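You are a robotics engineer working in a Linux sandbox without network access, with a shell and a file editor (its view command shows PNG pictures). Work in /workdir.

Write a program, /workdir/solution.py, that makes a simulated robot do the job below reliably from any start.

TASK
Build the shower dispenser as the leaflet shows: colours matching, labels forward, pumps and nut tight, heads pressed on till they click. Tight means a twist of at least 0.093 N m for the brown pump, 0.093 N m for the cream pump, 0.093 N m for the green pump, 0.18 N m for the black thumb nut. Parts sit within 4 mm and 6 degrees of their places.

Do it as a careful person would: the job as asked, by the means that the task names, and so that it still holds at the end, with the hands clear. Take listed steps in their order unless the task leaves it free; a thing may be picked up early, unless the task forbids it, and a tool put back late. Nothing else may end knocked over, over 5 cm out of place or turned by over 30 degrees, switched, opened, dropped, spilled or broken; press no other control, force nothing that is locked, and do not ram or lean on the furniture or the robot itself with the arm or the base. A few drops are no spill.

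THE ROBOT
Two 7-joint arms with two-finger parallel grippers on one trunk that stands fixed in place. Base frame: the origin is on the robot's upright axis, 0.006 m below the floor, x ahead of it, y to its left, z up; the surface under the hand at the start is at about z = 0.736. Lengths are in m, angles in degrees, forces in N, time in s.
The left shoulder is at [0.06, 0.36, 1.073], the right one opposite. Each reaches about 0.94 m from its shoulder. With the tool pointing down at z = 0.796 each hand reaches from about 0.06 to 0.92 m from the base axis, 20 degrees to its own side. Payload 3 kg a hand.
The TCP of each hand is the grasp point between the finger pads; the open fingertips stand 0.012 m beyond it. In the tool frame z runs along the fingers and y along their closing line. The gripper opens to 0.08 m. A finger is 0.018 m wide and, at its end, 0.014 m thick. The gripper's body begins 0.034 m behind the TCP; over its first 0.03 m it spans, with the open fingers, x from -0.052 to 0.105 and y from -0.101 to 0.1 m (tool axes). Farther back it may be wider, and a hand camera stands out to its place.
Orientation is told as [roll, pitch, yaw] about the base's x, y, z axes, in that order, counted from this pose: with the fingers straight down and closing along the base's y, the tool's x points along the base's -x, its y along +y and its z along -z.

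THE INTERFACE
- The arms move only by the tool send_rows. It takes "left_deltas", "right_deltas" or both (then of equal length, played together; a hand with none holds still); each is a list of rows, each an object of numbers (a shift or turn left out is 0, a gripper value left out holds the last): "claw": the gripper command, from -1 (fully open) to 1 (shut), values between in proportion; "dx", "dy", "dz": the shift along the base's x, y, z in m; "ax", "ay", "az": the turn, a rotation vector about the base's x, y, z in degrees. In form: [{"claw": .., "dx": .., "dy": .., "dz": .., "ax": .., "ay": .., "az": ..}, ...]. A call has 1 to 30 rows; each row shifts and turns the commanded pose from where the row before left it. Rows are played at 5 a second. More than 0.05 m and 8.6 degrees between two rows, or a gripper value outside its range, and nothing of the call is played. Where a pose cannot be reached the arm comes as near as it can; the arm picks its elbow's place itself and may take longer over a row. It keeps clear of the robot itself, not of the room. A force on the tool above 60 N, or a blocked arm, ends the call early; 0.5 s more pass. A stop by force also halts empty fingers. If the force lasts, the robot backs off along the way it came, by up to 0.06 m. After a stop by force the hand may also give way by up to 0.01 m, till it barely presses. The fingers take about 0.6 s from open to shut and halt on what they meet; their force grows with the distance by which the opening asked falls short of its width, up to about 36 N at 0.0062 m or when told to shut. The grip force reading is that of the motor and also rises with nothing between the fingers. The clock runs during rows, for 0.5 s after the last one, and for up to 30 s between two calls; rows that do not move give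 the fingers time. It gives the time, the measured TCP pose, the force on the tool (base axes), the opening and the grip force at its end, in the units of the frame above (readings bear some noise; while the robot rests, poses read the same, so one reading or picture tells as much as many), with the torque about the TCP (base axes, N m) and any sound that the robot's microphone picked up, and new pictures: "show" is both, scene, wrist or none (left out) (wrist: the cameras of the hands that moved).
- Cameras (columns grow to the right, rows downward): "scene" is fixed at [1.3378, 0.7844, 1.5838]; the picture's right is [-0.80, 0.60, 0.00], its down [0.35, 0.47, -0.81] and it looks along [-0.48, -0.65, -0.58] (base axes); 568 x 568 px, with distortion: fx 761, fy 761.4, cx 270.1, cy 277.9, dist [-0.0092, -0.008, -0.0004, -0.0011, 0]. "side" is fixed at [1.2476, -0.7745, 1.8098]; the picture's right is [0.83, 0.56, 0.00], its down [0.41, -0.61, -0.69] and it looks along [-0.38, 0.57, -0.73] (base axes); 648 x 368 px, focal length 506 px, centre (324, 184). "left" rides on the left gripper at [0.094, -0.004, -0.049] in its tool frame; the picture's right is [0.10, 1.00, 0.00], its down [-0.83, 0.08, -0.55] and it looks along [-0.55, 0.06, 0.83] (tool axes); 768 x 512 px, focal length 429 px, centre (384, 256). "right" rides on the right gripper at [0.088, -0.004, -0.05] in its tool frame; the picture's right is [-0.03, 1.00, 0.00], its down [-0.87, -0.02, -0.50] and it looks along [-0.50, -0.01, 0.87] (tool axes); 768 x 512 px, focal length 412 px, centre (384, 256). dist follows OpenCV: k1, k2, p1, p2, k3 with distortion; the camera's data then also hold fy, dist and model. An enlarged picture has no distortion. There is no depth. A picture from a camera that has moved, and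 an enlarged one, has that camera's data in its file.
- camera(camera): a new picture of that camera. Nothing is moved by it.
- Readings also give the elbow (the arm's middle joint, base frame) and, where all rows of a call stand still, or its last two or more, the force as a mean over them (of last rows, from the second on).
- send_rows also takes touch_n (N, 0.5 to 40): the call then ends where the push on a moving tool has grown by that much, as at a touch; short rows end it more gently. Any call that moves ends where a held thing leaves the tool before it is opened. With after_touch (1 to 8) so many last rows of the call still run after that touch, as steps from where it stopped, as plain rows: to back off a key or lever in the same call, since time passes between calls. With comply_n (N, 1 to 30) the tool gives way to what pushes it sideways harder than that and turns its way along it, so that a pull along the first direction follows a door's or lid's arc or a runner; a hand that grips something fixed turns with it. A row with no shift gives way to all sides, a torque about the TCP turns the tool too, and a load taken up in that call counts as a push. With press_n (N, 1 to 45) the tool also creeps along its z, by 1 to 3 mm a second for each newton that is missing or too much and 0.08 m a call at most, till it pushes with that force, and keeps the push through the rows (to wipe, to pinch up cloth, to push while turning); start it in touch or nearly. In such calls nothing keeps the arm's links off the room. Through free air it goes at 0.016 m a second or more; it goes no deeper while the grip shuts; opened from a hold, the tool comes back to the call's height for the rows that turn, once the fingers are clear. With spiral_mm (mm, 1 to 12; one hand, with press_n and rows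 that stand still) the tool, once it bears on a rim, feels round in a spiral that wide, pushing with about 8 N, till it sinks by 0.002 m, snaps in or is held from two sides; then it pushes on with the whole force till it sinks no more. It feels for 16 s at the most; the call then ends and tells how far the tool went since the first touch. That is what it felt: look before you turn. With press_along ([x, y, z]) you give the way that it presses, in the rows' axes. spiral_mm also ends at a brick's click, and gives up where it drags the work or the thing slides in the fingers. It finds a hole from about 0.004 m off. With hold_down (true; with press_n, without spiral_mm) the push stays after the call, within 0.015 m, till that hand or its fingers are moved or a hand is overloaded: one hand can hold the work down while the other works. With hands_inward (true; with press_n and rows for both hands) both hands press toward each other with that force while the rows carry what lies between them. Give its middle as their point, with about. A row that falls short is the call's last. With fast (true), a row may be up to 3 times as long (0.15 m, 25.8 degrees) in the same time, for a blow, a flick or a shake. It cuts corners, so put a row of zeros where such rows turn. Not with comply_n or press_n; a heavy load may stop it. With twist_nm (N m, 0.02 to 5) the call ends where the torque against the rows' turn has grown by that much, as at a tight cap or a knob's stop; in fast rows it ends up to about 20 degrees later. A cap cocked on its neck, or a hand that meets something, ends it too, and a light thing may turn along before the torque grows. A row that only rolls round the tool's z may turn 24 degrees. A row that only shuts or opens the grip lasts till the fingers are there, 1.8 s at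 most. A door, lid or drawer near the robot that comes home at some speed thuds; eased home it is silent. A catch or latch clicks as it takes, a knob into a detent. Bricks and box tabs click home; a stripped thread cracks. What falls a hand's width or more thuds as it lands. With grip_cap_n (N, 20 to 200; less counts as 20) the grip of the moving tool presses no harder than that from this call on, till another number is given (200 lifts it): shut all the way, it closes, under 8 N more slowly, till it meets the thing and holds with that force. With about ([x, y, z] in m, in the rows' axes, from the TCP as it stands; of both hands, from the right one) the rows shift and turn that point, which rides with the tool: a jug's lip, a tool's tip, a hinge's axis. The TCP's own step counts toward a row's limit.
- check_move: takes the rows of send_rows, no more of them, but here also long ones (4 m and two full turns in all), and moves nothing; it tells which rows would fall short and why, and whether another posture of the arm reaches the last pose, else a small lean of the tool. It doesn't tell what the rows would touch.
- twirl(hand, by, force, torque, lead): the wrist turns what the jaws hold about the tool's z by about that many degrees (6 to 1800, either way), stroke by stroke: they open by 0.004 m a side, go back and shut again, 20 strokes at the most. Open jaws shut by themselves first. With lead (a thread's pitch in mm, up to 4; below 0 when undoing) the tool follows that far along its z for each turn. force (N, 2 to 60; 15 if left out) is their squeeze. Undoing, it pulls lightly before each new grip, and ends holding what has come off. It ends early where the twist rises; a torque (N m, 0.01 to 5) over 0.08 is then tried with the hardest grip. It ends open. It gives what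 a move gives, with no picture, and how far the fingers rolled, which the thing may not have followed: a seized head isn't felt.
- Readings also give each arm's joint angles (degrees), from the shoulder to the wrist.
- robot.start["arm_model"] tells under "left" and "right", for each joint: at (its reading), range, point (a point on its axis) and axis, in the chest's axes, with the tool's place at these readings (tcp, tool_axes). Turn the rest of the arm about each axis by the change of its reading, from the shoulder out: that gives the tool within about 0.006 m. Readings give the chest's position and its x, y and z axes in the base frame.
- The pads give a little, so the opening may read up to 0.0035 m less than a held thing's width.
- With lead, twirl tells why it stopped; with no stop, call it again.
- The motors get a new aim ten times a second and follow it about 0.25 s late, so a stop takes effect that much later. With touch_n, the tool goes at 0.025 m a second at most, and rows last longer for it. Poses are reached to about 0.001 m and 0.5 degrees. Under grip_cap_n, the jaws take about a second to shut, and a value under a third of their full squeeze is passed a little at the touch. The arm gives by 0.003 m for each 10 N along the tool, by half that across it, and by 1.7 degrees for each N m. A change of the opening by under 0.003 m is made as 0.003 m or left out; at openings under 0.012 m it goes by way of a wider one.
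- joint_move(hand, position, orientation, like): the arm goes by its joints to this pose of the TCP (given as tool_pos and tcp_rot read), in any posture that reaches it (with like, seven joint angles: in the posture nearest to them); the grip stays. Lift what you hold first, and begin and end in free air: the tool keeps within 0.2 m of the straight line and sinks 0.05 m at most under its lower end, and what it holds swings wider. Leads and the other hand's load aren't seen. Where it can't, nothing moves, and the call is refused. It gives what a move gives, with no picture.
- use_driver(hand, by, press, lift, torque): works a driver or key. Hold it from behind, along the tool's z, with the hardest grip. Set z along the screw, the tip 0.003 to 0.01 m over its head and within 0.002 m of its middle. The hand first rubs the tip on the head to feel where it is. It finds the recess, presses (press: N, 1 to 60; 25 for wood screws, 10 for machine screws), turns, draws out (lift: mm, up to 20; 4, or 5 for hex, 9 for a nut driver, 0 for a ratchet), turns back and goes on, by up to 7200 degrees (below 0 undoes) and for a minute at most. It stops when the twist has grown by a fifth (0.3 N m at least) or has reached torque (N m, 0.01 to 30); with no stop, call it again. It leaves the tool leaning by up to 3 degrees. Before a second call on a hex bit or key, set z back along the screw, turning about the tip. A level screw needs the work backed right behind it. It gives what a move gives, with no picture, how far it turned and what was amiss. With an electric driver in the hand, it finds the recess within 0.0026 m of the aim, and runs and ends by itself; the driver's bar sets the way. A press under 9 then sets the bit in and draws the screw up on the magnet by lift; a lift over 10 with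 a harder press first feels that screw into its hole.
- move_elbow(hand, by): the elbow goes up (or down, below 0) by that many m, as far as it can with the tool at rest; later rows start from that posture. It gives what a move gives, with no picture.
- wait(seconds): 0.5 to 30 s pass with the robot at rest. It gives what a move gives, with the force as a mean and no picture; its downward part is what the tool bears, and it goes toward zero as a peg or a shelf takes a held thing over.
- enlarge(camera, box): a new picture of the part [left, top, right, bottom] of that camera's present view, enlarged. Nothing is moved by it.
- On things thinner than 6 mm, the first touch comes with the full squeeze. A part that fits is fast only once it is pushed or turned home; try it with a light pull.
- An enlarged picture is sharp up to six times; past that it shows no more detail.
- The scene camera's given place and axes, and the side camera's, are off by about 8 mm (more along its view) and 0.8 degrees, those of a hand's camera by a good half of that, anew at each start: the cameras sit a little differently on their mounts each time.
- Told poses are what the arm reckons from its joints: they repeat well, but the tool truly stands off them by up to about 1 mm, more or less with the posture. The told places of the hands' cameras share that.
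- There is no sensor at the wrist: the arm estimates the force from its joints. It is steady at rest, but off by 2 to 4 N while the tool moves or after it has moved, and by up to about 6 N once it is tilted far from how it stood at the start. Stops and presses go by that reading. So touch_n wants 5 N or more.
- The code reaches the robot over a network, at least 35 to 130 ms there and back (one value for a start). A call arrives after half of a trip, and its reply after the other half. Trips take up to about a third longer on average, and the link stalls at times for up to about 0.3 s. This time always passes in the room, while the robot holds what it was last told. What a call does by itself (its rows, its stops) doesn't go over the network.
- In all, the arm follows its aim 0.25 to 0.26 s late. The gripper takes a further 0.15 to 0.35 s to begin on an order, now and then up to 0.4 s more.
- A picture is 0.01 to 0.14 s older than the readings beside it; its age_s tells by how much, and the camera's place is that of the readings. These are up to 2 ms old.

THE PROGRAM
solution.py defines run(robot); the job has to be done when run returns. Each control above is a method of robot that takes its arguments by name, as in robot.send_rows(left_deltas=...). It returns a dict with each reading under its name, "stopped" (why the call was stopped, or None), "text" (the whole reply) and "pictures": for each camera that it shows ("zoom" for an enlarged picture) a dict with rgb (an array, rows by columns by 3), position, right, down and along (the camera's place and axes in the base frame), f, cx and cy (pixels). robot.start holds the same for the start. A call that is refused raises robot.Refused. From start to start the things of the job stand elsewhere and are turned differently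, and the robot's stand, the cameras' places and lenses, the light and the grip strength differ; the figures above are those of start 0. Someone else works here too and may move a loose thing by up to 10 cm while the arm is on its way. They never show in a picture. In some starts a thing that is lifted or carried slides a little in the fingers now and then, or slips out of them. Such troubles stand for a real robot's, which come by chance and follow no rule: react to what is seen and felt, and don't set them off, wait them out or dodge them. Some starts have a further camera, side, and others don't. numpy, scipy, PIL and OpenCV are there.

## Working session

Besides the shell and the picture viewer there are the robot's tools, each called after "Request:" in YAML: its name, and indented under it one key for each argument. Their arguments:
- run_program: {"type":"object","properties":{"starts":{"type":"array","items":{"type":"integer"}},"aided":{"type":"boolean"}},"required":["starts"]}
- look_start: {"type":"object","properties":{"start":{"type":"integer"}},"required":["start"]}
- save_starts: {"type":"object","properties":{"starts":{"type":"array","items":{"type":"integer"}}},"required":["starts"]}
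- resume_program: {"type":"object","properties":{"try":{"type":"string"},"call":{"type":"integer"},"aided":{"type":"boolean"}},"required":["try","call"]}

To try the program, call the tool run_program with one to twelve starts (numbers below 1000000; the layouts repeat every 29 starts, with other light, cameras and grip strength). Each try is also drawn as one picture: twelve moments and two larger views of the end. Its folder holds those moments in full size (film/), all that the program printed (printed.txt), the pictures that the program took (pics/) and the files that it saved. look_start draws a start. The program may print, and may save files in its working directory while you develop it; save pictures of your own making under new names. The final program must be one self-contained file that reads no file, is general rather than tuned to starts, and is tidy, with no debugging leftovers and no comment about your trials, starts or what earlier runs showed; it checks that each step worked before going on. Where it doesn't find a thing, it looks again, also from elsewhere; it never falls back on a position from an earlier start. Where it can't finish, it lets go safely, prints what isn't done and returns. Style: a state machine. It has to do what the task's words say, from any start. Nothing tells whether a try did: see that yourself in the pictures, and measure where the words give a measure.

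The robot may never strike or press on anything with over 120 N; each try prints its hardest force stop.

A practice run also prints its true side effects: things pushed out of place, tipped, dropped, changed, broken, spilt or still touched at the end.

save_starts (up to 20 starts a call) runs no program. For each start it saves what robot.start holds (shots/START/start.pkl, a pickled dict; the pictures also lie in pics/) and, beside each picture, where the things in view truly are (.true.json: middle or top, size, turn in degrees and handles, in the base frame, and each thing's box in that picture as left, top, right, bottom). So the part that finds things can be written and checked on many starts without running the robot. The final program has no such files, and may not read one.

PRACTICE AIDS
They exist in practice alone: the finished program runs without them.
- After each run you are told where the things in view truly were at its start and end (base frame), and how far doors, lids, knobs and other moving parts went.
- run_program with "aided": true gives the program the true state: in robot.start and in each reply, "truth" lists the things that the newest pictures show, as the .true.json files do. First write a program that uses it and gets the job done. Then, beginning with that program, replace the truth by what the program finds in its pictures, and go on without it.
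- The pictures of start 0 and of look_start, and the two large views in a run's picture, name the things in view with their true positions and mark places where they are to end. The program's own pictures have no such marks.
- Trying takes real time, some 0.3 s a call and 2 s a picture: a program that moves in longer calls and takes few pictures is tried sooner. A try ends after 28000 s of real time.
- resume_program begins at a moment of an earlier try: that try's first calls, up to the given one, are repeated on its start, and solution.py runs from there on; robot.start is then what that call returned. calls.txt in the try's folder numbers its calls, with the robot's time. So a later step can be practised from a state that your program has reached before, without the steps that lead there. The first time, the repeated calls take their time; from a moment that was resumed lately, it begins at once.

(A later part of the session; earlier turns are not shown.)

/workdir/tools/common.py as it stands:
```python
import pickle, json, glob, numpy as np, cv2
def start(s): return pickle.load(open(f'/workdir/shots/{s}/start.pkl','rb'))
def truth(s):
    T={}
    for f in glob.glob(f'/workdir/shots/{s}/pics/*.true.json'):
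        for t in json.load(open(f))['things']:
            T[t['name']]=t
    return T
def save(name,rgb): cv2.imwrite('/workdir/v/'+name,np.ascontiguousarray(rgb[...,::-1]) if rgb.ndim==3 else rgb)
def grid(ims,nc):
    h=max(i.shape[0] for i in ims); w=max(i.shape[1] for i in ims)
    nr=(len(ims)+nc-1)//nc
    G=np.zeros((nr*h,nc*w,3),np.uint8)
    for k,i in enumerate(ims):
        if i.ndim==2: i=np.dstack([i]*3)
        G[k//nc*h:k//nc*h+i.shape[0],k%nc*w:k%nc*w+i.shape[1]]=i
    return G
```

View /workdir/v/scenes0.png

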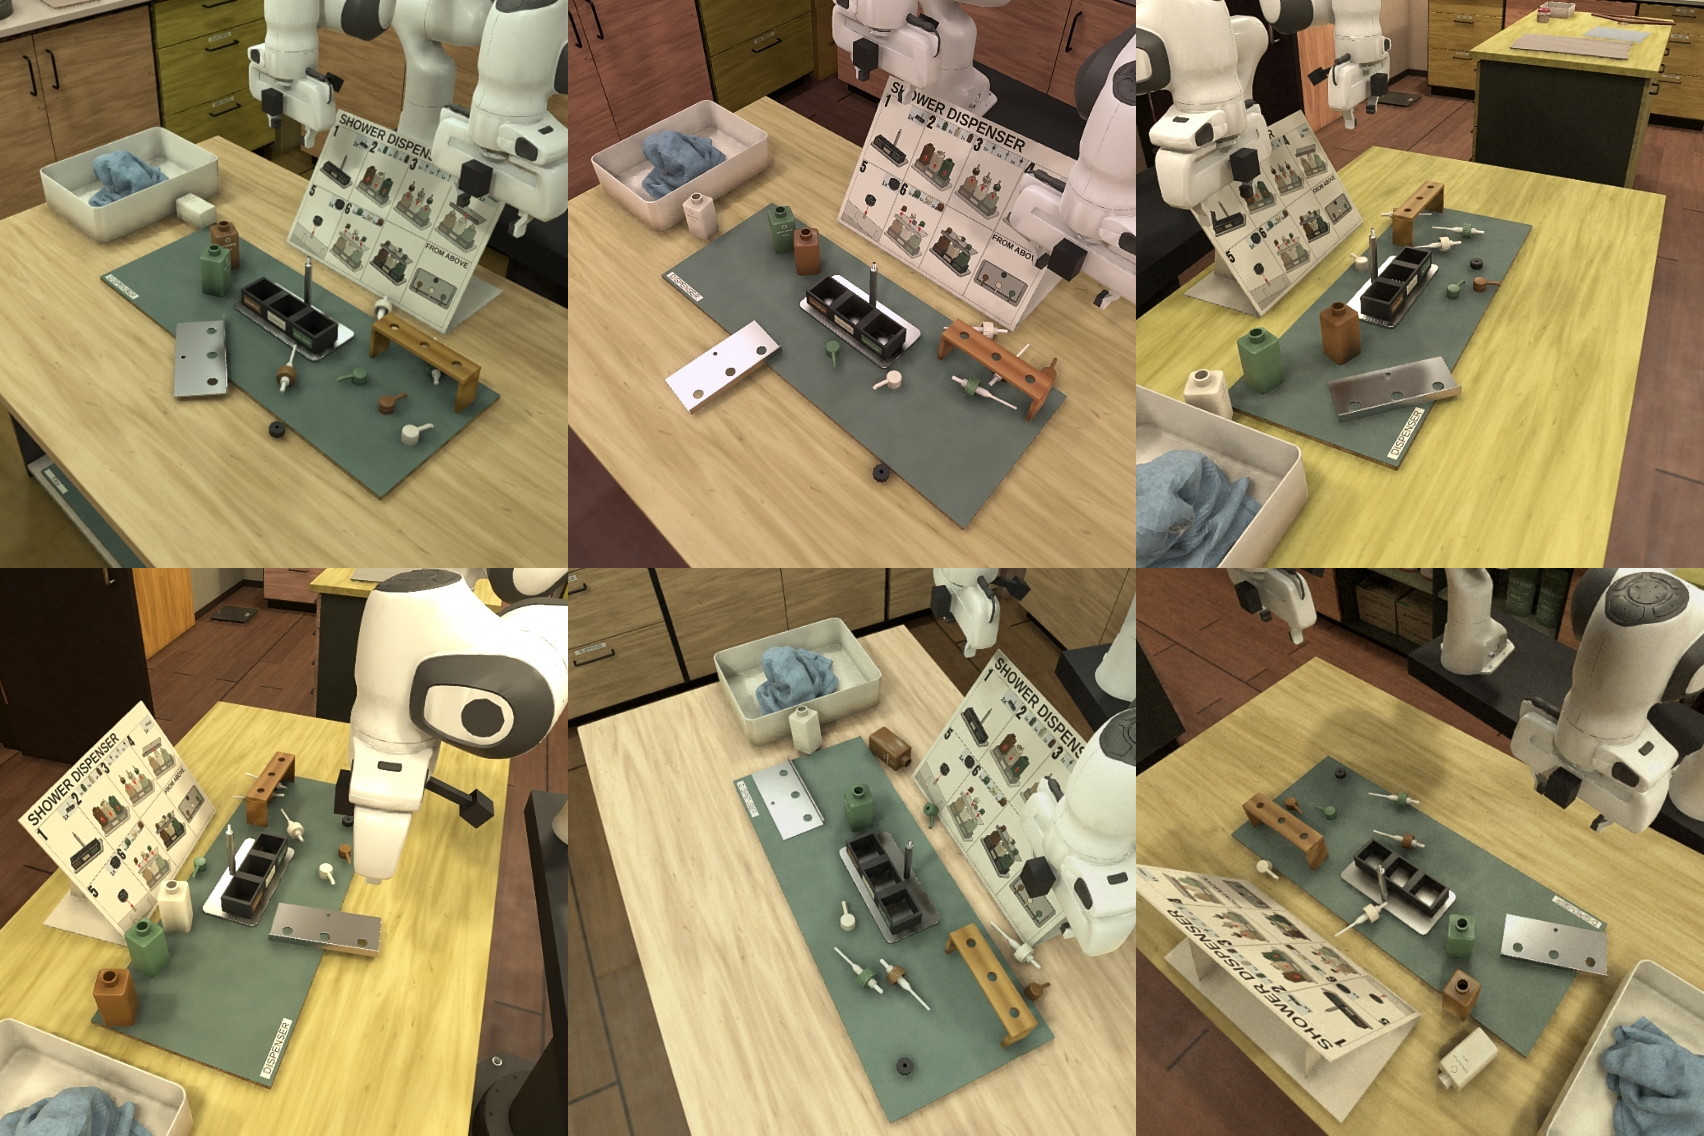

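View /workdir/v/scenes1.png

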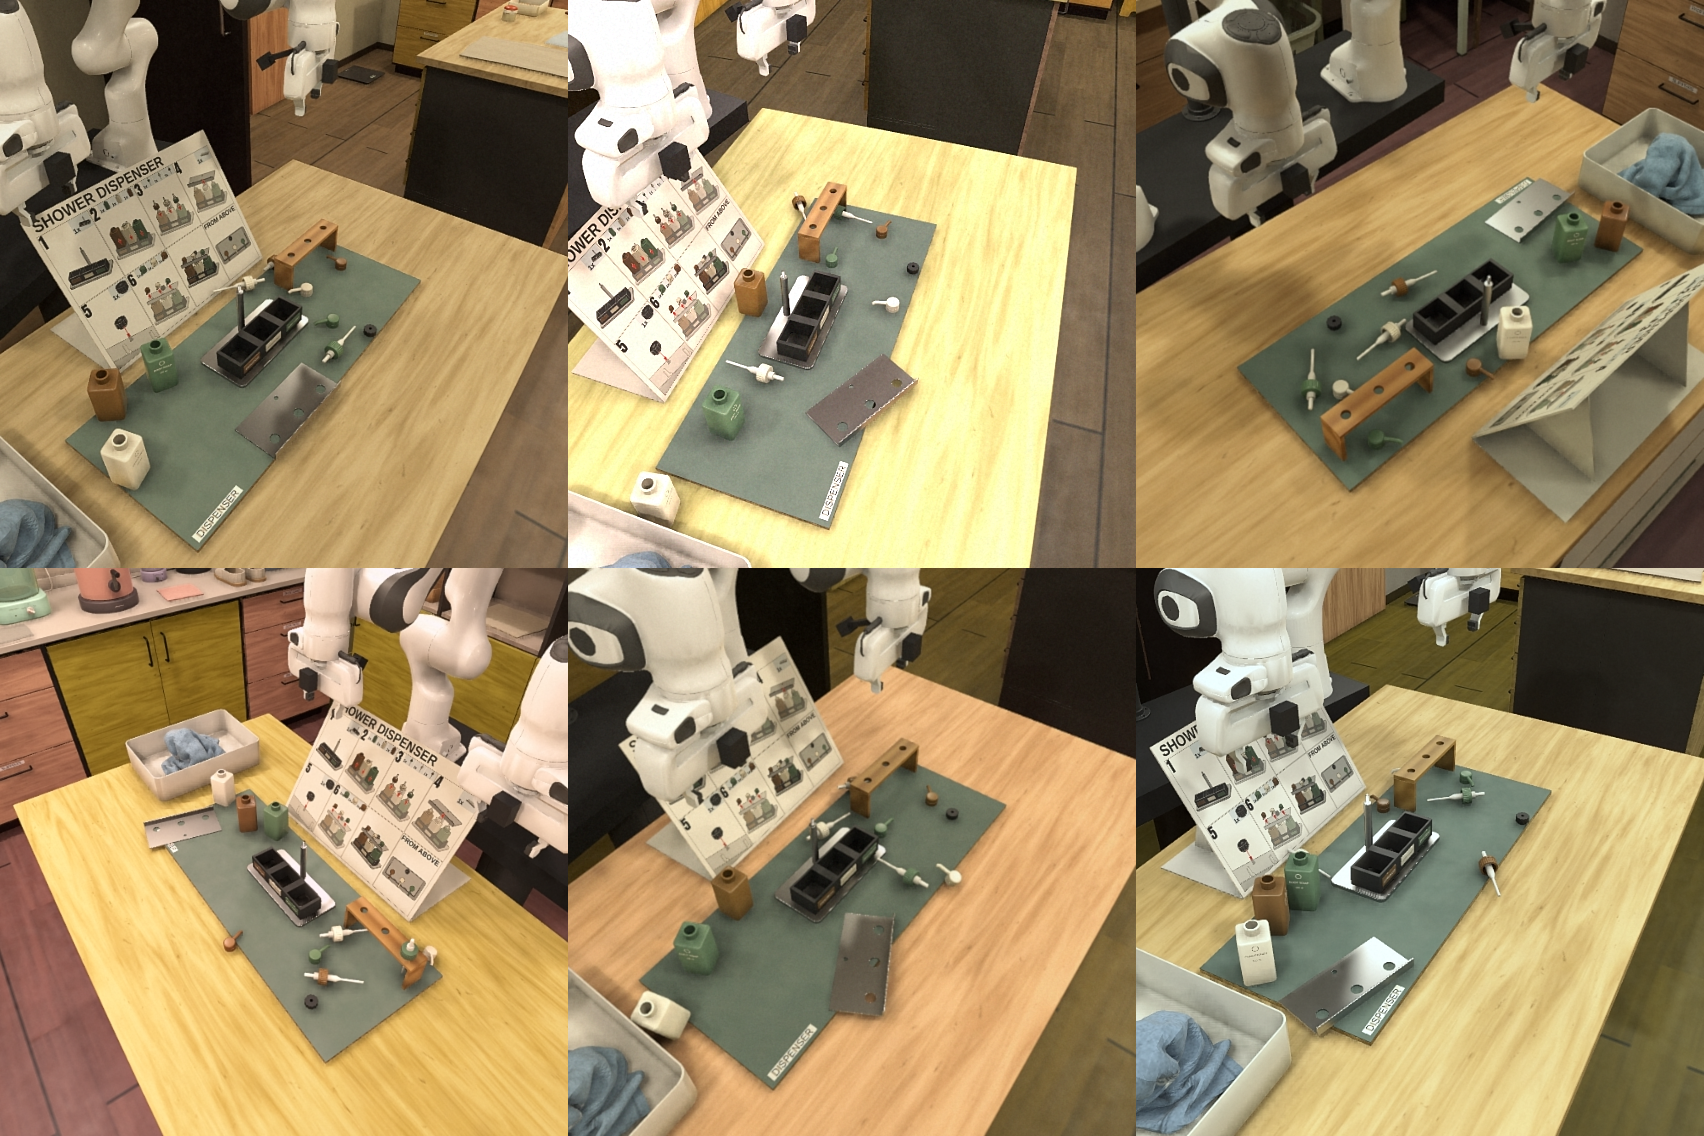

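View /workdir/v/scenes2.png

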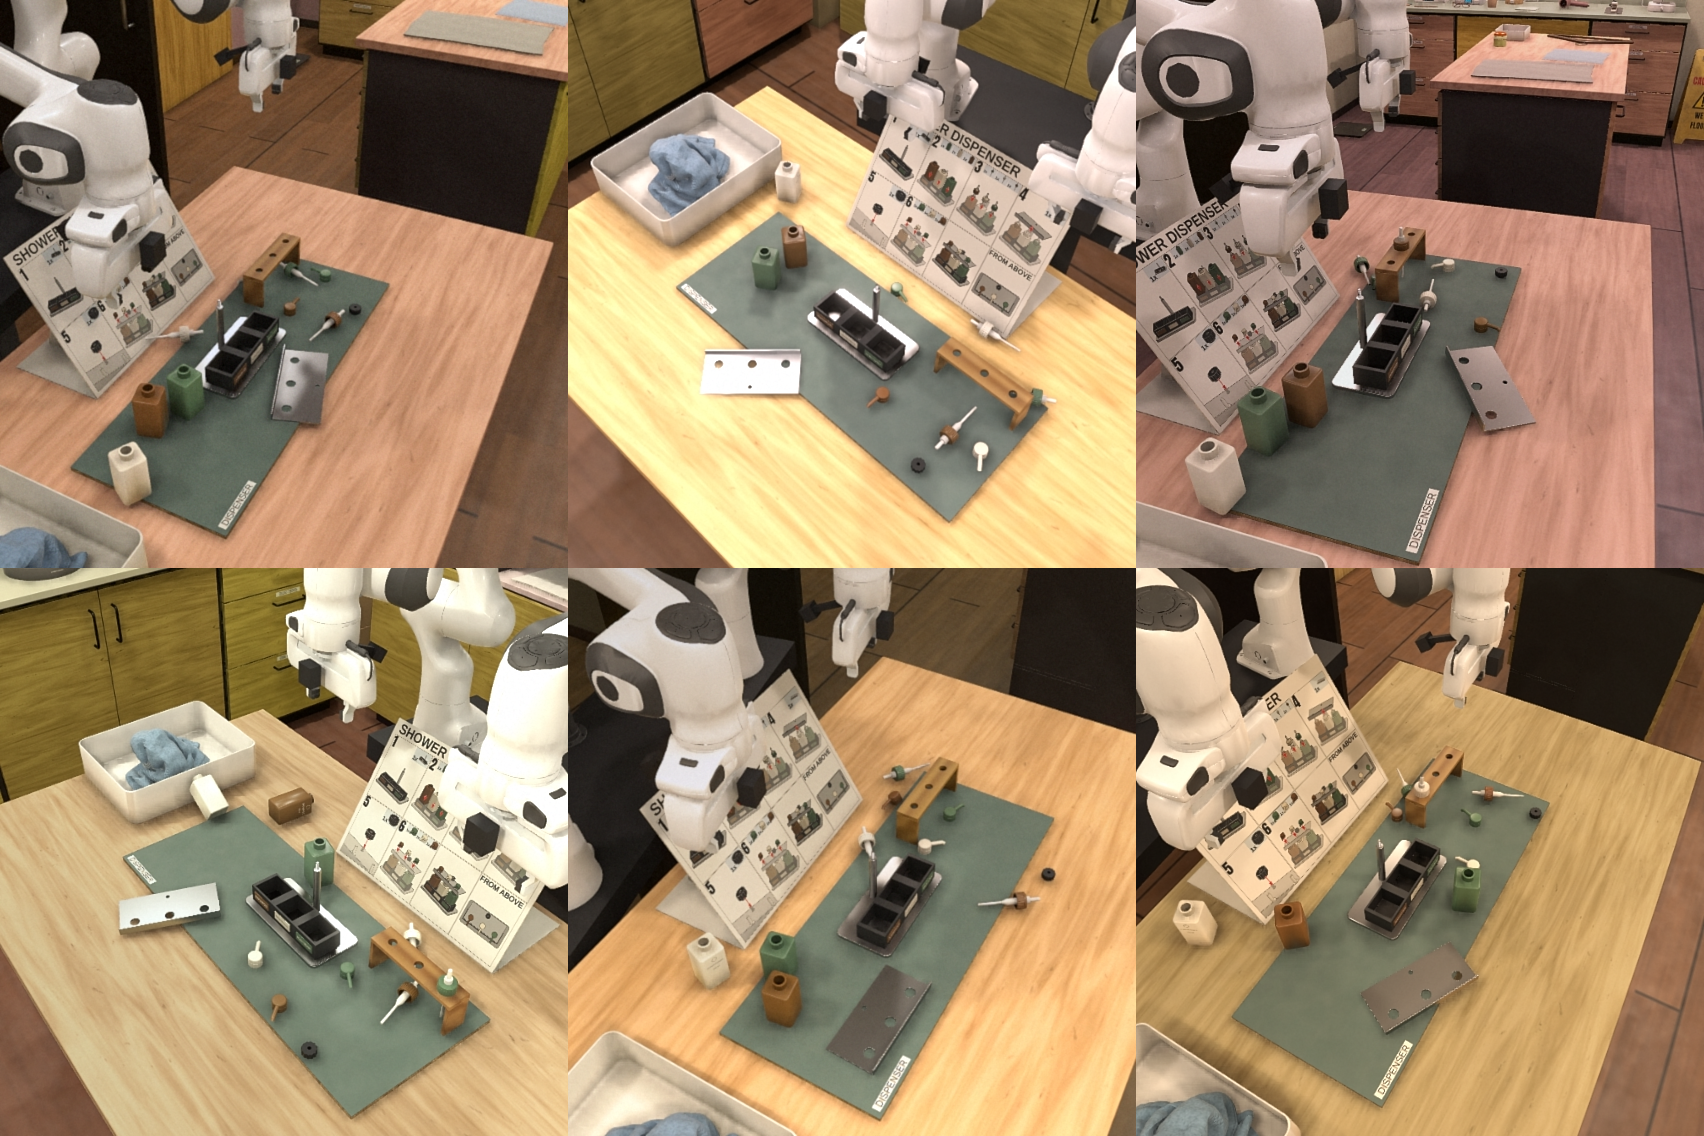

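View /workdir/v/scenes3.png

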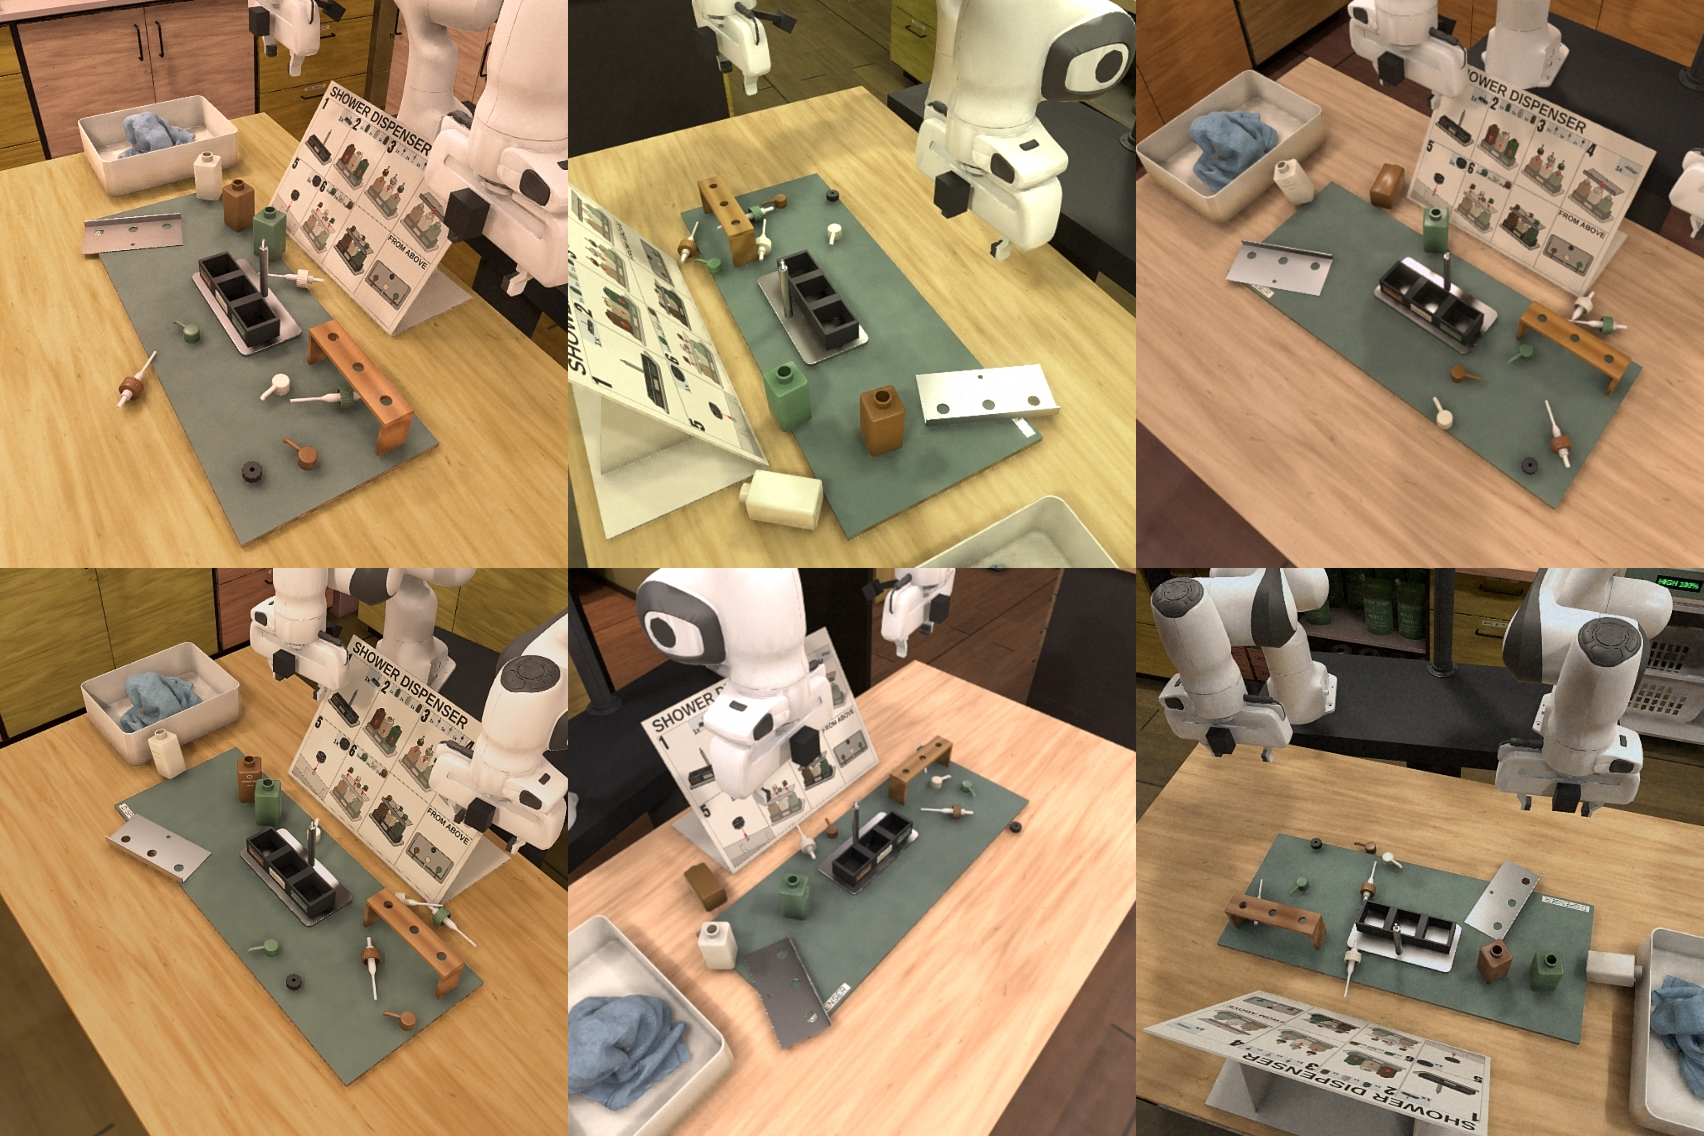

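View /workdir/v/scenes4.png

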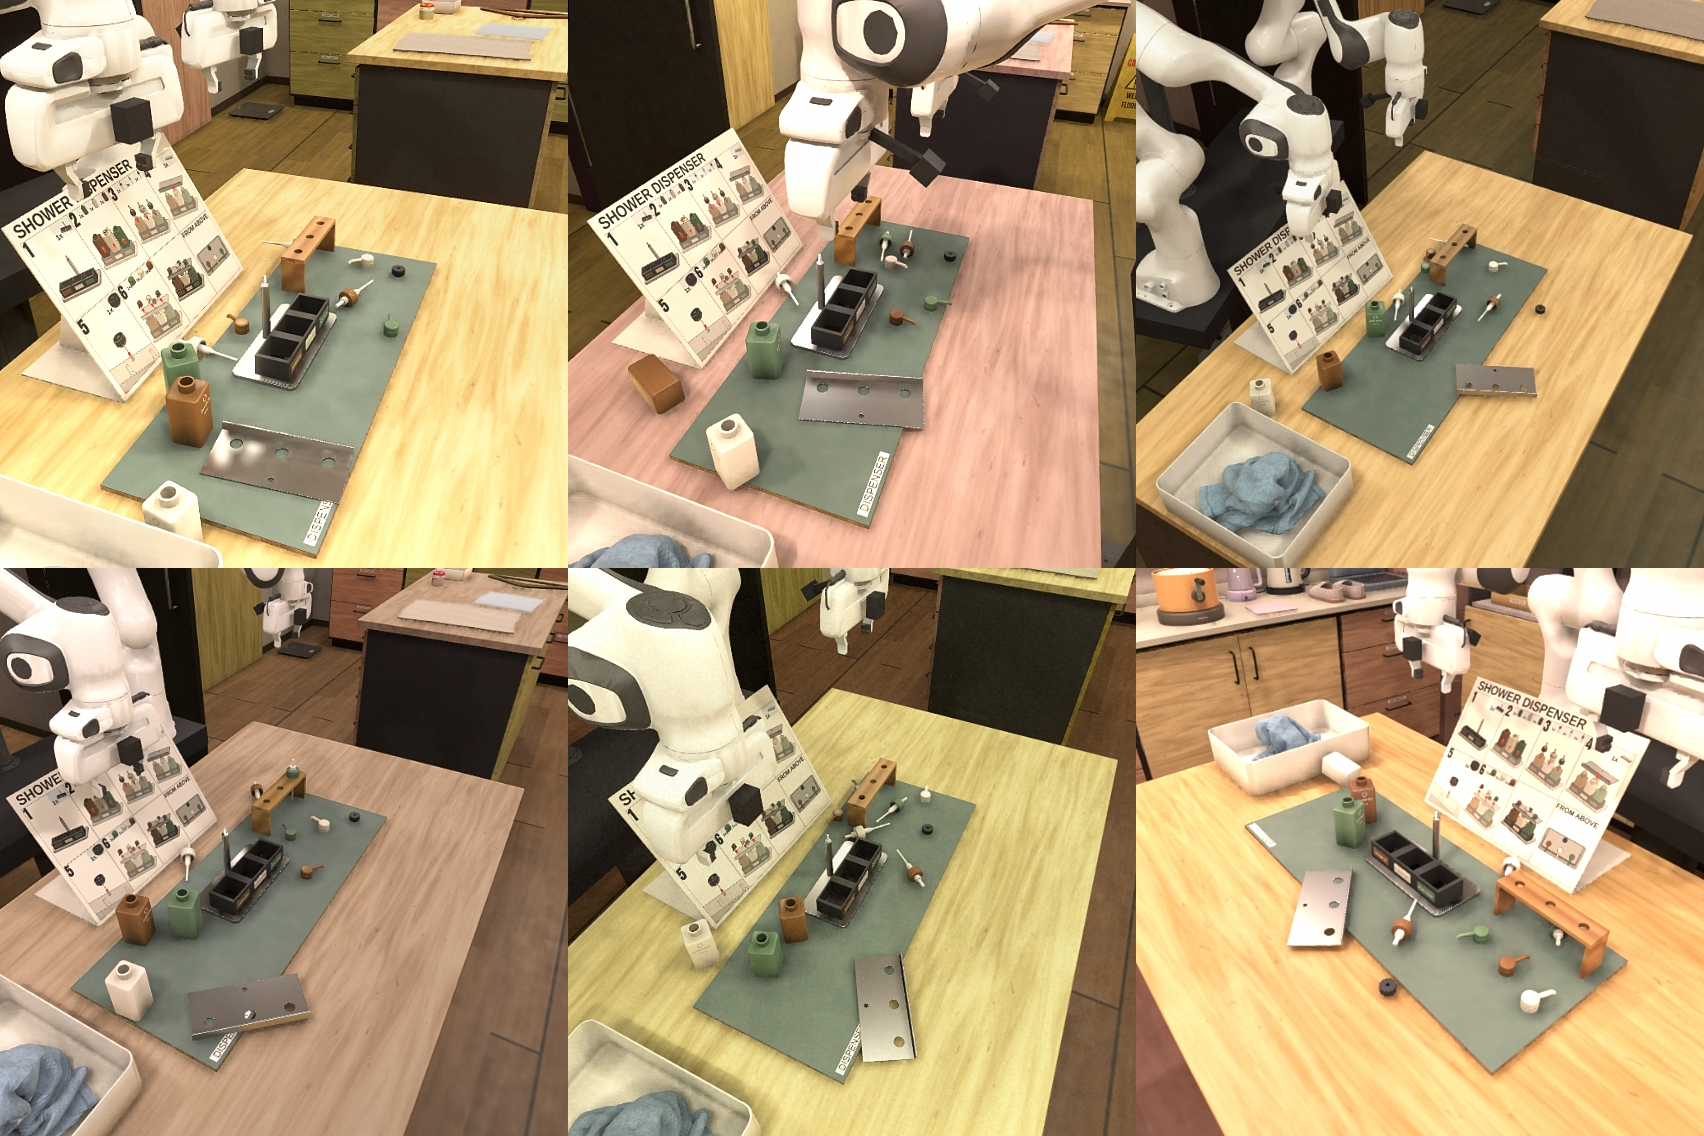

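```bash
cd /workdir && cat > tools/tab.py <<'EOF'
import sys; sys.path.insert(0,'tools')
from common import *
short={'brown dispenser bottle':'bB','cream dispenser bottle':'cB','green dispenser bottle':'gB','brown pump':'bP','cream pump':'cP','green pump':'gP','brown pump head':'bH','cream pump head':'cH','green pump head':'gH','lock plate':'PL','black thumb nut':'N','shower dispenser leaflet':'L'}
others=set()
for s in range(40):
    T=truth(s); H=T['dispenser holder']; a=np.radians(H['yaw']); c=np.array(H['centre'][:2])
    R=np.array([[np.cos(a),np.sin(a)],[-np.sin(a),np.cos(a)]])
    line=f"{s:2d} H{H['centre'][:2]} y{H['yaw']:.0f} sc{T['dispenser work board']['size'][0]/0.69:.3f} z{T['dispenser work board']['foot_top_z'][0]} "
    for n,k in short.items():
        if n in T and (s<29 or k=='L'):
            t=T[n]; p=R@(np.array(t['centre'][:2])-c)
            if k=='L': line+=f"L({p[0]*1000:.0f},{p[1]*1000:.0f}) {t['size']} {t['yaw']-H['yaw']}"
            elif k[-1]!='H' and k!='N' and t['tilt'] not in (0,) and not (k[-1]=='P' and t['tilt']==90): line+=f"{k}:t{t['tilt']} "
            elif k[-1] in 'HN' and t['tilt']: line+=f"{k}:t{t['tilt']} "
            elif k[-1]=='P' and t['tilt']==0: line+=f"{k}:up "
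    for n in T:
        if n not in short and 'dispenser' not in n: others.add(n); last=T[n]
    print(line)
print(others,last)
EOF
python3 tools/tab.py
cat > solution.py <<'EOF'
import numpy as np
def run(robot):
    import inspect
    print([a for a in dir(robot)])
    r=robot.enlarge(camera='scene',box=[280,90,500,335])
    print({k:v for k,v in r.items() if k!='pictures'})
    print({k:(v if k!='rgb' else v.shape) for k,v in r['pictures']['zoom'].items()})
    for b in ([285,85,400,200],[370,110,490,240],[275,160,390,280],[360,200,490,335],[220,250,360,380]):
        robot.enlarge(camera='scene',box=b)
EOF
```

```text
 0 H[0.709, -0.029] y96 sc1.004 z0.736 cB:t90 L(-2,259) [0.391, 0.179, 0.247] 0.0
 1 H[0.672, -0.016] y94 sc1.000 z0.737 PL:t3 L(-2,260) [0.421, 0.193, 0.266] 0.0
 2 H[0.65, -0.001] y87 sc1.051 z0.73 L(34,273) [0.392, 0.18, 0.247] 0.0Traceback (most recent call last):
  File "/workdir/tools/tab.py", line 6, in <module>
    T=truth(s); H=T['dispenser holder']; a=np.radians(H['yaw']); c=np.array(H['centre'][:2])
                  ~^^^^^^^^^^^^^^^^^^^^
KeyError: 'dispenser holder'
```

Request:
run_program:
  starts: [20]

```text
start 20: the program ran to its end; ended at 0 s after 6 calls; force stops 0; side effects: none; picture: runs/003_start20/film.png
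truly, at the start (base frame, m): brown dispenser bottle middle [0.524, -0.366, 0.748], turned 18.0 degrees; cream dispenser bottle middle [0.646, -0.504, 0.776], turned 129.0 degrees; green dispenser bottle middle [0.58, -0.207, 0.78], turned -147.0 degrees; lock plate middle [0.796, -0.402, 0.742], turned -65.0 degrees; brown pump middle [0.769, 0.16, 0.748], turned -53.0 degrees; cream pump middle [0.56, 0.081, 0.739], turned -82.0 degrees; green pump middle [0.561, 0.115, 0.741], turned -150.0 degrees; black thumb nut middle [0.835, 0.154, 0.742], turned 56.0 degrees; brown pump head middle [0.772, -0.006, 0.744], turned -160.0 degrees; cream pump head middle [0.844, -0.002, 0.744], turned -29.0 degrees; green pump head middle [0.69, 0.045, 0.744], turned 70.0 degrees; shower dispenser leaflet middle [0.431, -0.127, 0.851], turned 89.0 degrees; dispenser holder middle [0.689, -0.129, 0.794], turned 89.0 degrees; dispenser work board middle [0.719, -0.129, 0.765], turned 89.0 degrees
truly, at the end (base frame, m): brown dispenser bottle middle [0.524, -0.366, 0.748], turned 18.0 degrees; cream dispenser bottle middle [0.646, -0.504, 0.776], turned 129.0 degrees; green dispenser bottle middle [0.58, -0.207, 0.78], turned -147.0 degrees; lock plate middle [0.796, -0.402, 0.742], turned -65.0 degrees; brown pump middle [0.769, 0.16, 0.748], turned -53.0 degrees; cream pump middle [0.56, 0.081, 0.739], turned -82.0 degrees; green pump middle [0.561, 0.115, 0.741], turned -150.0 degrees; black thumb nut middle [0.835, 0.154, 0.742], turned 56.0 degrees; brown pump head middle [0.772, -0.006, 0.744], turned -160.0 degrees; cream pump head middle [0.844, -0.002, 0.744], turned -29.0 degrees; green pump head middle [0.69, 0.045, 0.744], turned 70.0 degrees; shower dispenser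 leaflet middle [0.431, -0.127, 0.851], turned 89.0 degrees; dispenser holder middle [0.689, -0.129, 0.794], turned 89.0 degrees; dispenser work board middle [0.719, -0.129, 0.765], turned 89.0 degrees
['Refused', '__class__', '__copy__', '__deepcopy__', '__delattr__', '__dict__', '__dir__', '__doc__', '__eq__', '__firstlineno__', '__format__', '__ge__', '__getattr__', '__getattribute__', '__getstate__', '__gt__', '__hash__', '__init__', '__init_subclass__', '__le__', '__lt__', '__module__', '__ne__', '__new__', '__reduce__', '__reduce_ex__', '__repr__', '__setattr__', '__sizeof__', '__static_attributes__', '__str__', '__subclasshook__', '__weakref__', '_answer', '_n', 'start']
{'stopped': None, 'text': '2.31 times; it has an f, cx and cy of its own', '2.31 times; it has an f, cx and cy of its own': ''}
{'position': array([1.1421, 0.2116, 1.6429]), 'right': array([-0.602 ,  0.7985,  0.    ]), 'down': array([ 0.6547,  0.4936, -0.5725]), 'along': array([-0.4572, -0.3447, -0.8199]), 'f': 1416.4, 'cx': 72.9, 'cy': 428.1, 'age_s': 0.024, 'rgb': (568, 568, 3)}
```

```bash
cd /workdir; ls -R runs/003_start20 | head -60; cat runs/003_start20/calls.txt; python3 -c "
import sys; sys.path.insert(0,'tools')
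from common import *
fs=sorted(glob.glob('runs/003_start20/pics/*zoom*.png'))
print(fs)
save('z.png',grid([cv2.imread(f)[...,::-1] for f in fs],3))
"
```

```text
runs/003_start20:
calls.txt
film
film.png
pics
printed.txt
solution.py

runs/003_start20/film:
00_0s.png
01_0s.png
02_0s.png
03_0s.png
04_0s.png
05_0s.png
06_0s.png
07_0s.png
08_0s.png
09_0s.png
10_0s.png
11_0s.png

runs/003_start20/pics:
000_left.json
000_left.png
000_right.json
000_right.png
000_scene.json
000_scene.png
000_side.json
000_side.png
001_zoom.json
001_zoom.png
002_zoom.json
002_zoom.png
003_zoom.json
003_zoom.png
004_zoom.json
004_zoom.png
005_zoom.json
005_zoom.png
006_zoom.json
006_zoom.png
1 0.1 s enlarge
2 0.1 s enlarge
3 0.2 s enlarge
4 0.2 s enlarge
5 0.3 s enlarge
6 0.4 s enlarge
['runs/003_start20/pics/001_zoom.png', 'runs/003_start20/pics/002_zoom.png', 'runs/003_start20/pics/003_zoom.png', 'runs/003_start20/pics/004_zoom.png', 'runs/003_start20/pics/005_zoom.png', 'runs/003_start20/pics/006_zoom.png']
```

View /workdir/v/z.png

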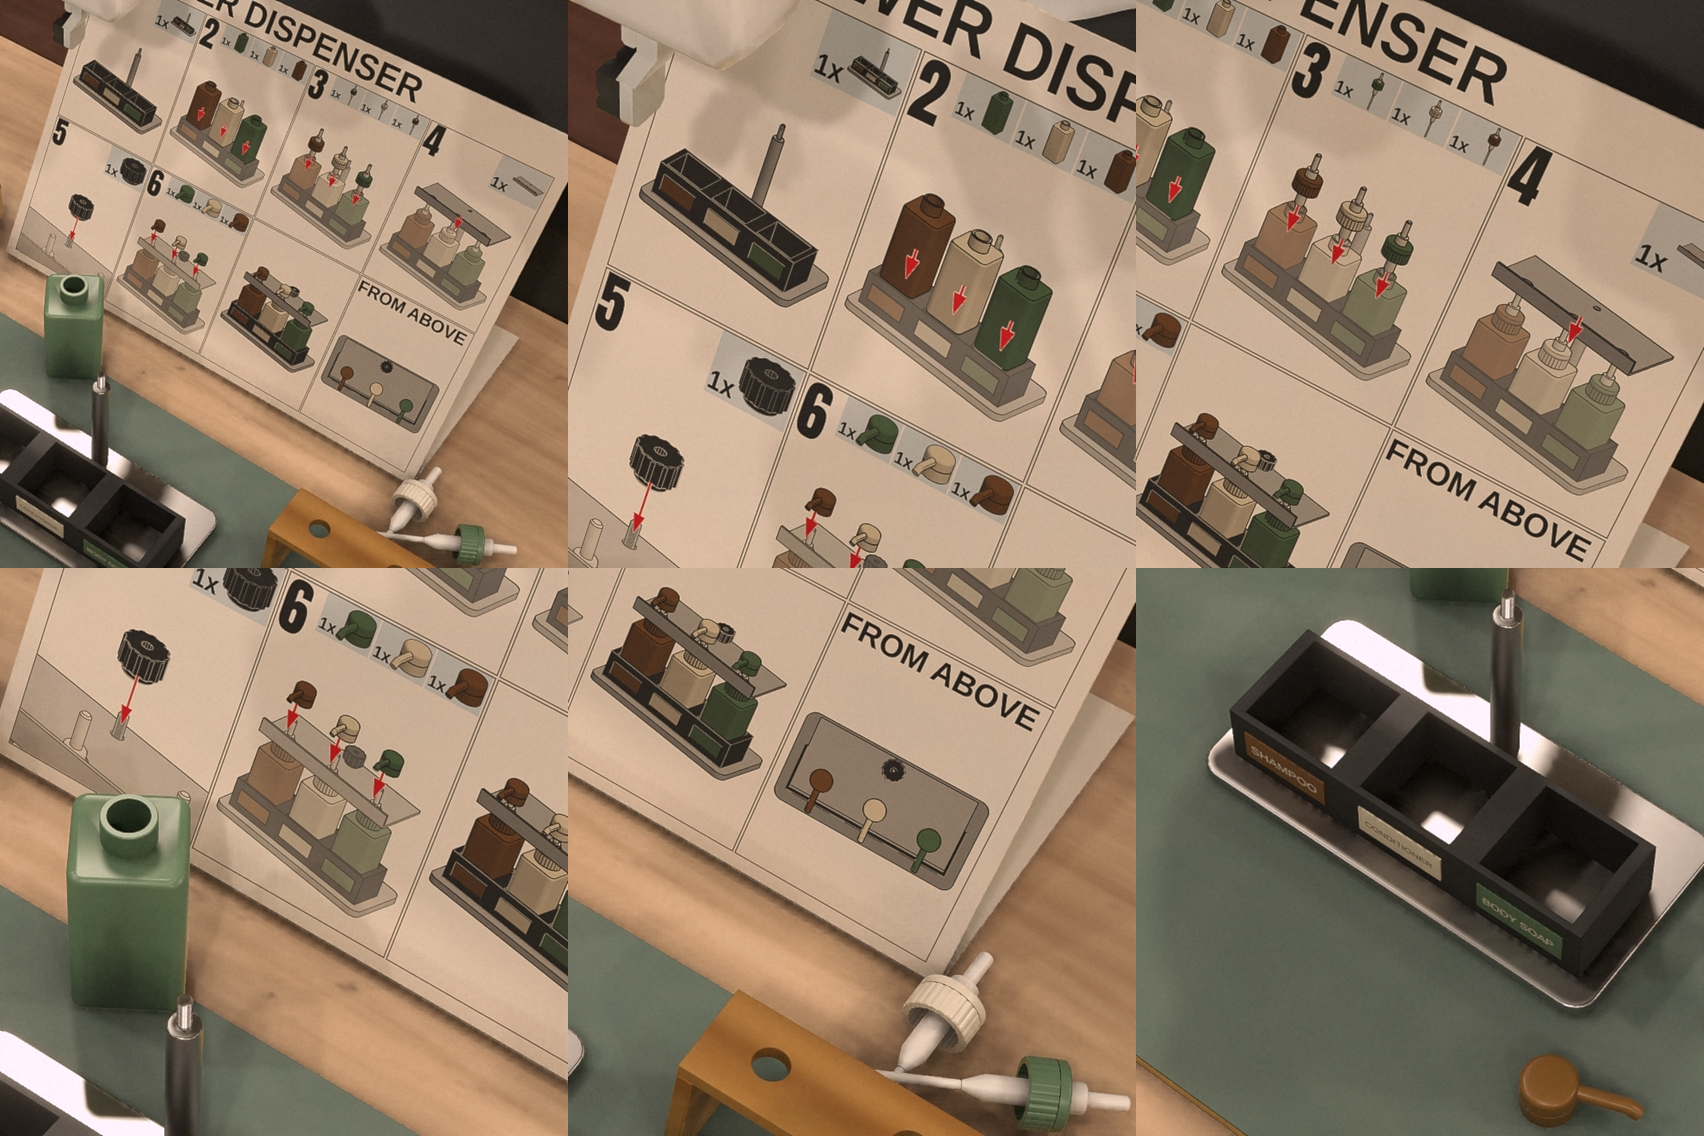

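```bash
cd /workdir && cat > tools/tab.py <<'EOF'
import sys; sys.path.insert(0,'tools')
from common import *
short={'brown dispenser bottle':'bB','cream dispenser bottle':'cB','green dispenser bottle':'gB','brown pump':'bP','cream pump':'cP','green pump':'gP','brown pump head':'bH','cream pump head':'cH','green pump head':'gH','lock plate':'PL','black thumb nut':'N','shower dispenser leaflet':'L'}
others=set()
for s in range(40):
    T=truth(s); H=T.get('dispenser work board') 
    if H is None: print(s,'none',list(T)); continue
    a=np.radians(H['yaw']); c=np.array(H['centre'][:2])
    R=np.array([[np.cos(a),np.sin(a)],[-np.sin(a),np.cos(a)]])
    line=f"{s:2d} B{H['centre'][:2]} y{H['yaw']:.0f} sc{H['size'][0]/0.69:.3f} z{H['foot_top_z'][0]} "
    for n,k in short.items():
        if n in T:
            t=T[n]; p=R@(np.array(t['centre'][:2])-c)
            if k=='L': line+=f"L({p[0]*1000:.0f},{p[1]*1000:.0f}) {t['size']}"
            elif k[-1]!='P' and t['tilt']: line+=f"{k}:t{t['tilt']} "
            elif k[-1]=='P' and t['tilt']!=90: line+=f"{k}:t{t['tilt']} "
        else: line+=f'{k}? '
    for n in T:
        if n not in short and 'dispenser' not in n: others.add(n); last=T[n]
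    print(line)
print(others,last)
EOF
python3 tools/tab.py
```

```text
 0 B[0.739, -0.026] y96 sc1.004 z0.736 cB:t90 L(-2,289) [0.391, 0.179, 0.247]
 1 B[0.702, -0.014] y94 sc1.000 z0.737 PL:t3 L(-2,290) [0.421, 0.193, 0.266]
 2 B[0.681, -0.002] y87 sc1.051 z0.73 L(33,304) [0.392, 0.18, 0.247]
3 none ['brown dispenser bottle', 'cream dispenser bottle', 'green dispenser bottle', 'lock plate', 'brown pump', 'cream pump', 'green pump', 'black thumb nut', 'brown pump head', 'cream pump head', 'green pump head']
 4 B[0.784, 0.036] y101 sc1.043 z0.728 bB:t90 cB:t10 bP:t87 cP:t87 gP:t87 bH:t23 gH:t133 L(0,290) [0.427, 0.196, 0.27]
 5 B[0.67, 0.046] y-82 sc1.057 z0.732 cB:t90 cH:t31 L? 
6 none ['brown dispenser bottle', 'cream dispenser bottle', 'green dispenser bottle', 'lock plate', 'brown pump', 'cream pump', 'green pump', 'black thumb nut', 'brown pump head', 'cream pump head', 'green pump head', 'shower dispenser leaflet']
 7 B[0.739, -0.074] y101 sc1.003 z0.721 bP:t87 cP:t87 gP:t87 L(-32,279) [0.407, 0.187, 0.257]
 8 B[0.653, -0.033] y-94 sc1.067 z0.722 L? 
 9 B[0.706, -0.17] y89 sc1.028 z0.737 gP:t0 bH:t1 cH:t22 L(-7,279) [0.451, 0.207, 0.285]
10 B[0.696, -0.07] y84 sc1.052 z0.726 cB:t15 bP:t87 cP:t87 gP:t87 cH:t23 L(59,298) [0.418, 0.192, 0.264]
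11 B[0.718, -0.045] y101 sc1.067 z0.732 bP:t87 gP:t87 L(1,289) [0.404, 0.185, 0.255]
12 B[0.7, -0.035] y85 sc0.997 z0.732 bP:t87 cP:t87 gP:t87 L(-0,289) [0.401, 0.184, 0.254]
13 B[0.731, -0.091] y83 sc0.993 z0.739 cP:t87 PL:t4 L(-8,303) [0.415, 0.191, 0.262]
14 B[0.722, -0.01] y85 sc1.057 z0.721 bP:t0 gP:t87 PL:t5 L(-44,286) [0.405, 0.186, 0.256]
15 B[0.679, -0.062] y93 sc1.017 z0.726 bB:t90 cB:t58 bP:t87 cP:t88 gP:t0 PL:t5 L(81,305) [0.404, 0.185, 0.255]
16 B[0.659, -0.237] y79 sc0.990 z0.732 cP:t87 gP:t87 bH:t28 L(8,295) [0.407, 0.187, 0.257]
17 B[0.704, -0.2] y86 sc1.035 z0.733 cP:t0 L(28,302) [0.434, 0.199, 0.274]
18 B[0.712, 0.027] y94 sc1.072 z0.721 bP:t87 L(-39,297) [0.41, 0.188, 0.259]
19 B[0.647, 0.045] y-95 sc1.023 z0.726 cB:t90 L(-0,291) [0.447, 0.205, 0.282]
20 B[0.719, -0.129] y89 sc1.003 z0.726 bB:t90 cB:t18 bP:t87 cP:t87 gP:t92 L(-3,288) [0.397, 0.182, 0.251]
21 B[0.709, -0.18] y77 sc1.061 z0.724 cB:t14 bP:t87 cP:t88 gP:t87 L(-15,292) [0.442, 0.203, 0.28]
22 B[0.716, -0.065] y81 sc1.004 z0.723 bB:t90 L(11,298) [0.449, 0.206, 0.284]
23 B[0.676, 0.042] y-97 sc1.003 z0.738 cB:t73 bP:t87 cP:t87 gP:t87 L? 
24 B[0.746, 0.097] y104 sc0.994 z0.735 L(2,289) [0.399, 0.183, 0.252]
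25 B[0.664, -0.028] y-88 sc1.042 z0.738 bB:t90 L? 
26 B[0.685, -0.337] y75 sc0.993 z0.722 PL:t3 L(-73,293) [0.396, 0.182, 0.25]
27 B[0.702, -0.022] y94 sc1.064 z0.724 bP:t87 cP:t87 gP:t0 L(-34,298) [0.396, 0.182, 0.25]
28 B[0.696, -0.026] y92 sc0.991 z0.732 PL:t6 L(10,277) [0.411, 0.188, 0.259]
29 B[0.739, -0.026] y96 sc1.004 z0.736 cB:t78 bP:t87 gP:t87 L(-2,289) [0.391, 0.179, 0.247]
30 B[0.702, -0.014] y94 sc1.000 z0.737 PL:t3 L(-2,290) [0.421, 0.193, 0.266]
31 B[0.681, -0.002] y87 sc1.051 z0.73 cB:t14 bP:t87 cP:t87 gP:t87 L(33,304) [0.392, 0.18, 0.247]
32 B[0.686, -0.057] y-97 sc1.068 z0.723 L? 
33 none ['brown dispenser bottle', 'cream dispenser bottle', 'green dispenser bottle', 'lock plate', 'brown pump', 'cream pump', 'green pump', 'black thumb nut', 'brown pump head', 'cream pump head', 'green pump head', 'shower dispenser leaflet', 'dispenser holder']
34 B[0.67, 0.046] y-82 sc1.057 z0.732 cB:t90 cH:t29 L? 
35 B[0.724, -0.2] y75 sc1.071 z0.725 L(-0,291) [0.448, 0.206, 0.283]
36 B[0.739, -0.074] y101 sc1.003 z0.721 bP:t87 cP:t87 gP:t87 L(-32,279) [0.407, 0.187, 0.257]
37 B[0.653, -0.033] y-94 sc1.067 z0.722 L? 
38 B[0.706, -0.17] y89 sc1.028 z0.737 gP:t0 bH:t1 cH:t22 L(-7,279) [0.451, 0.207, 0.285]
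39 B[0.696, -0.07] y84 sc1.052 z0.726 cB:t15 bP:t87 cP:t87 gP:t87 cH:t23 L(59,298) [0.418, 0.192, 0.264]
{'blue pyjama top', 'pyjama basket'} {'name': 'pyjama basket', 'centre': [0.773, 0.514, 0.763], 'size': [0.301, 0.258, 0.084], 'yaw': -4.0, 'tilt': 0, 'foot_top_z': [0.722, 0.805], 'box': [466, 95, 768, 357]}
```

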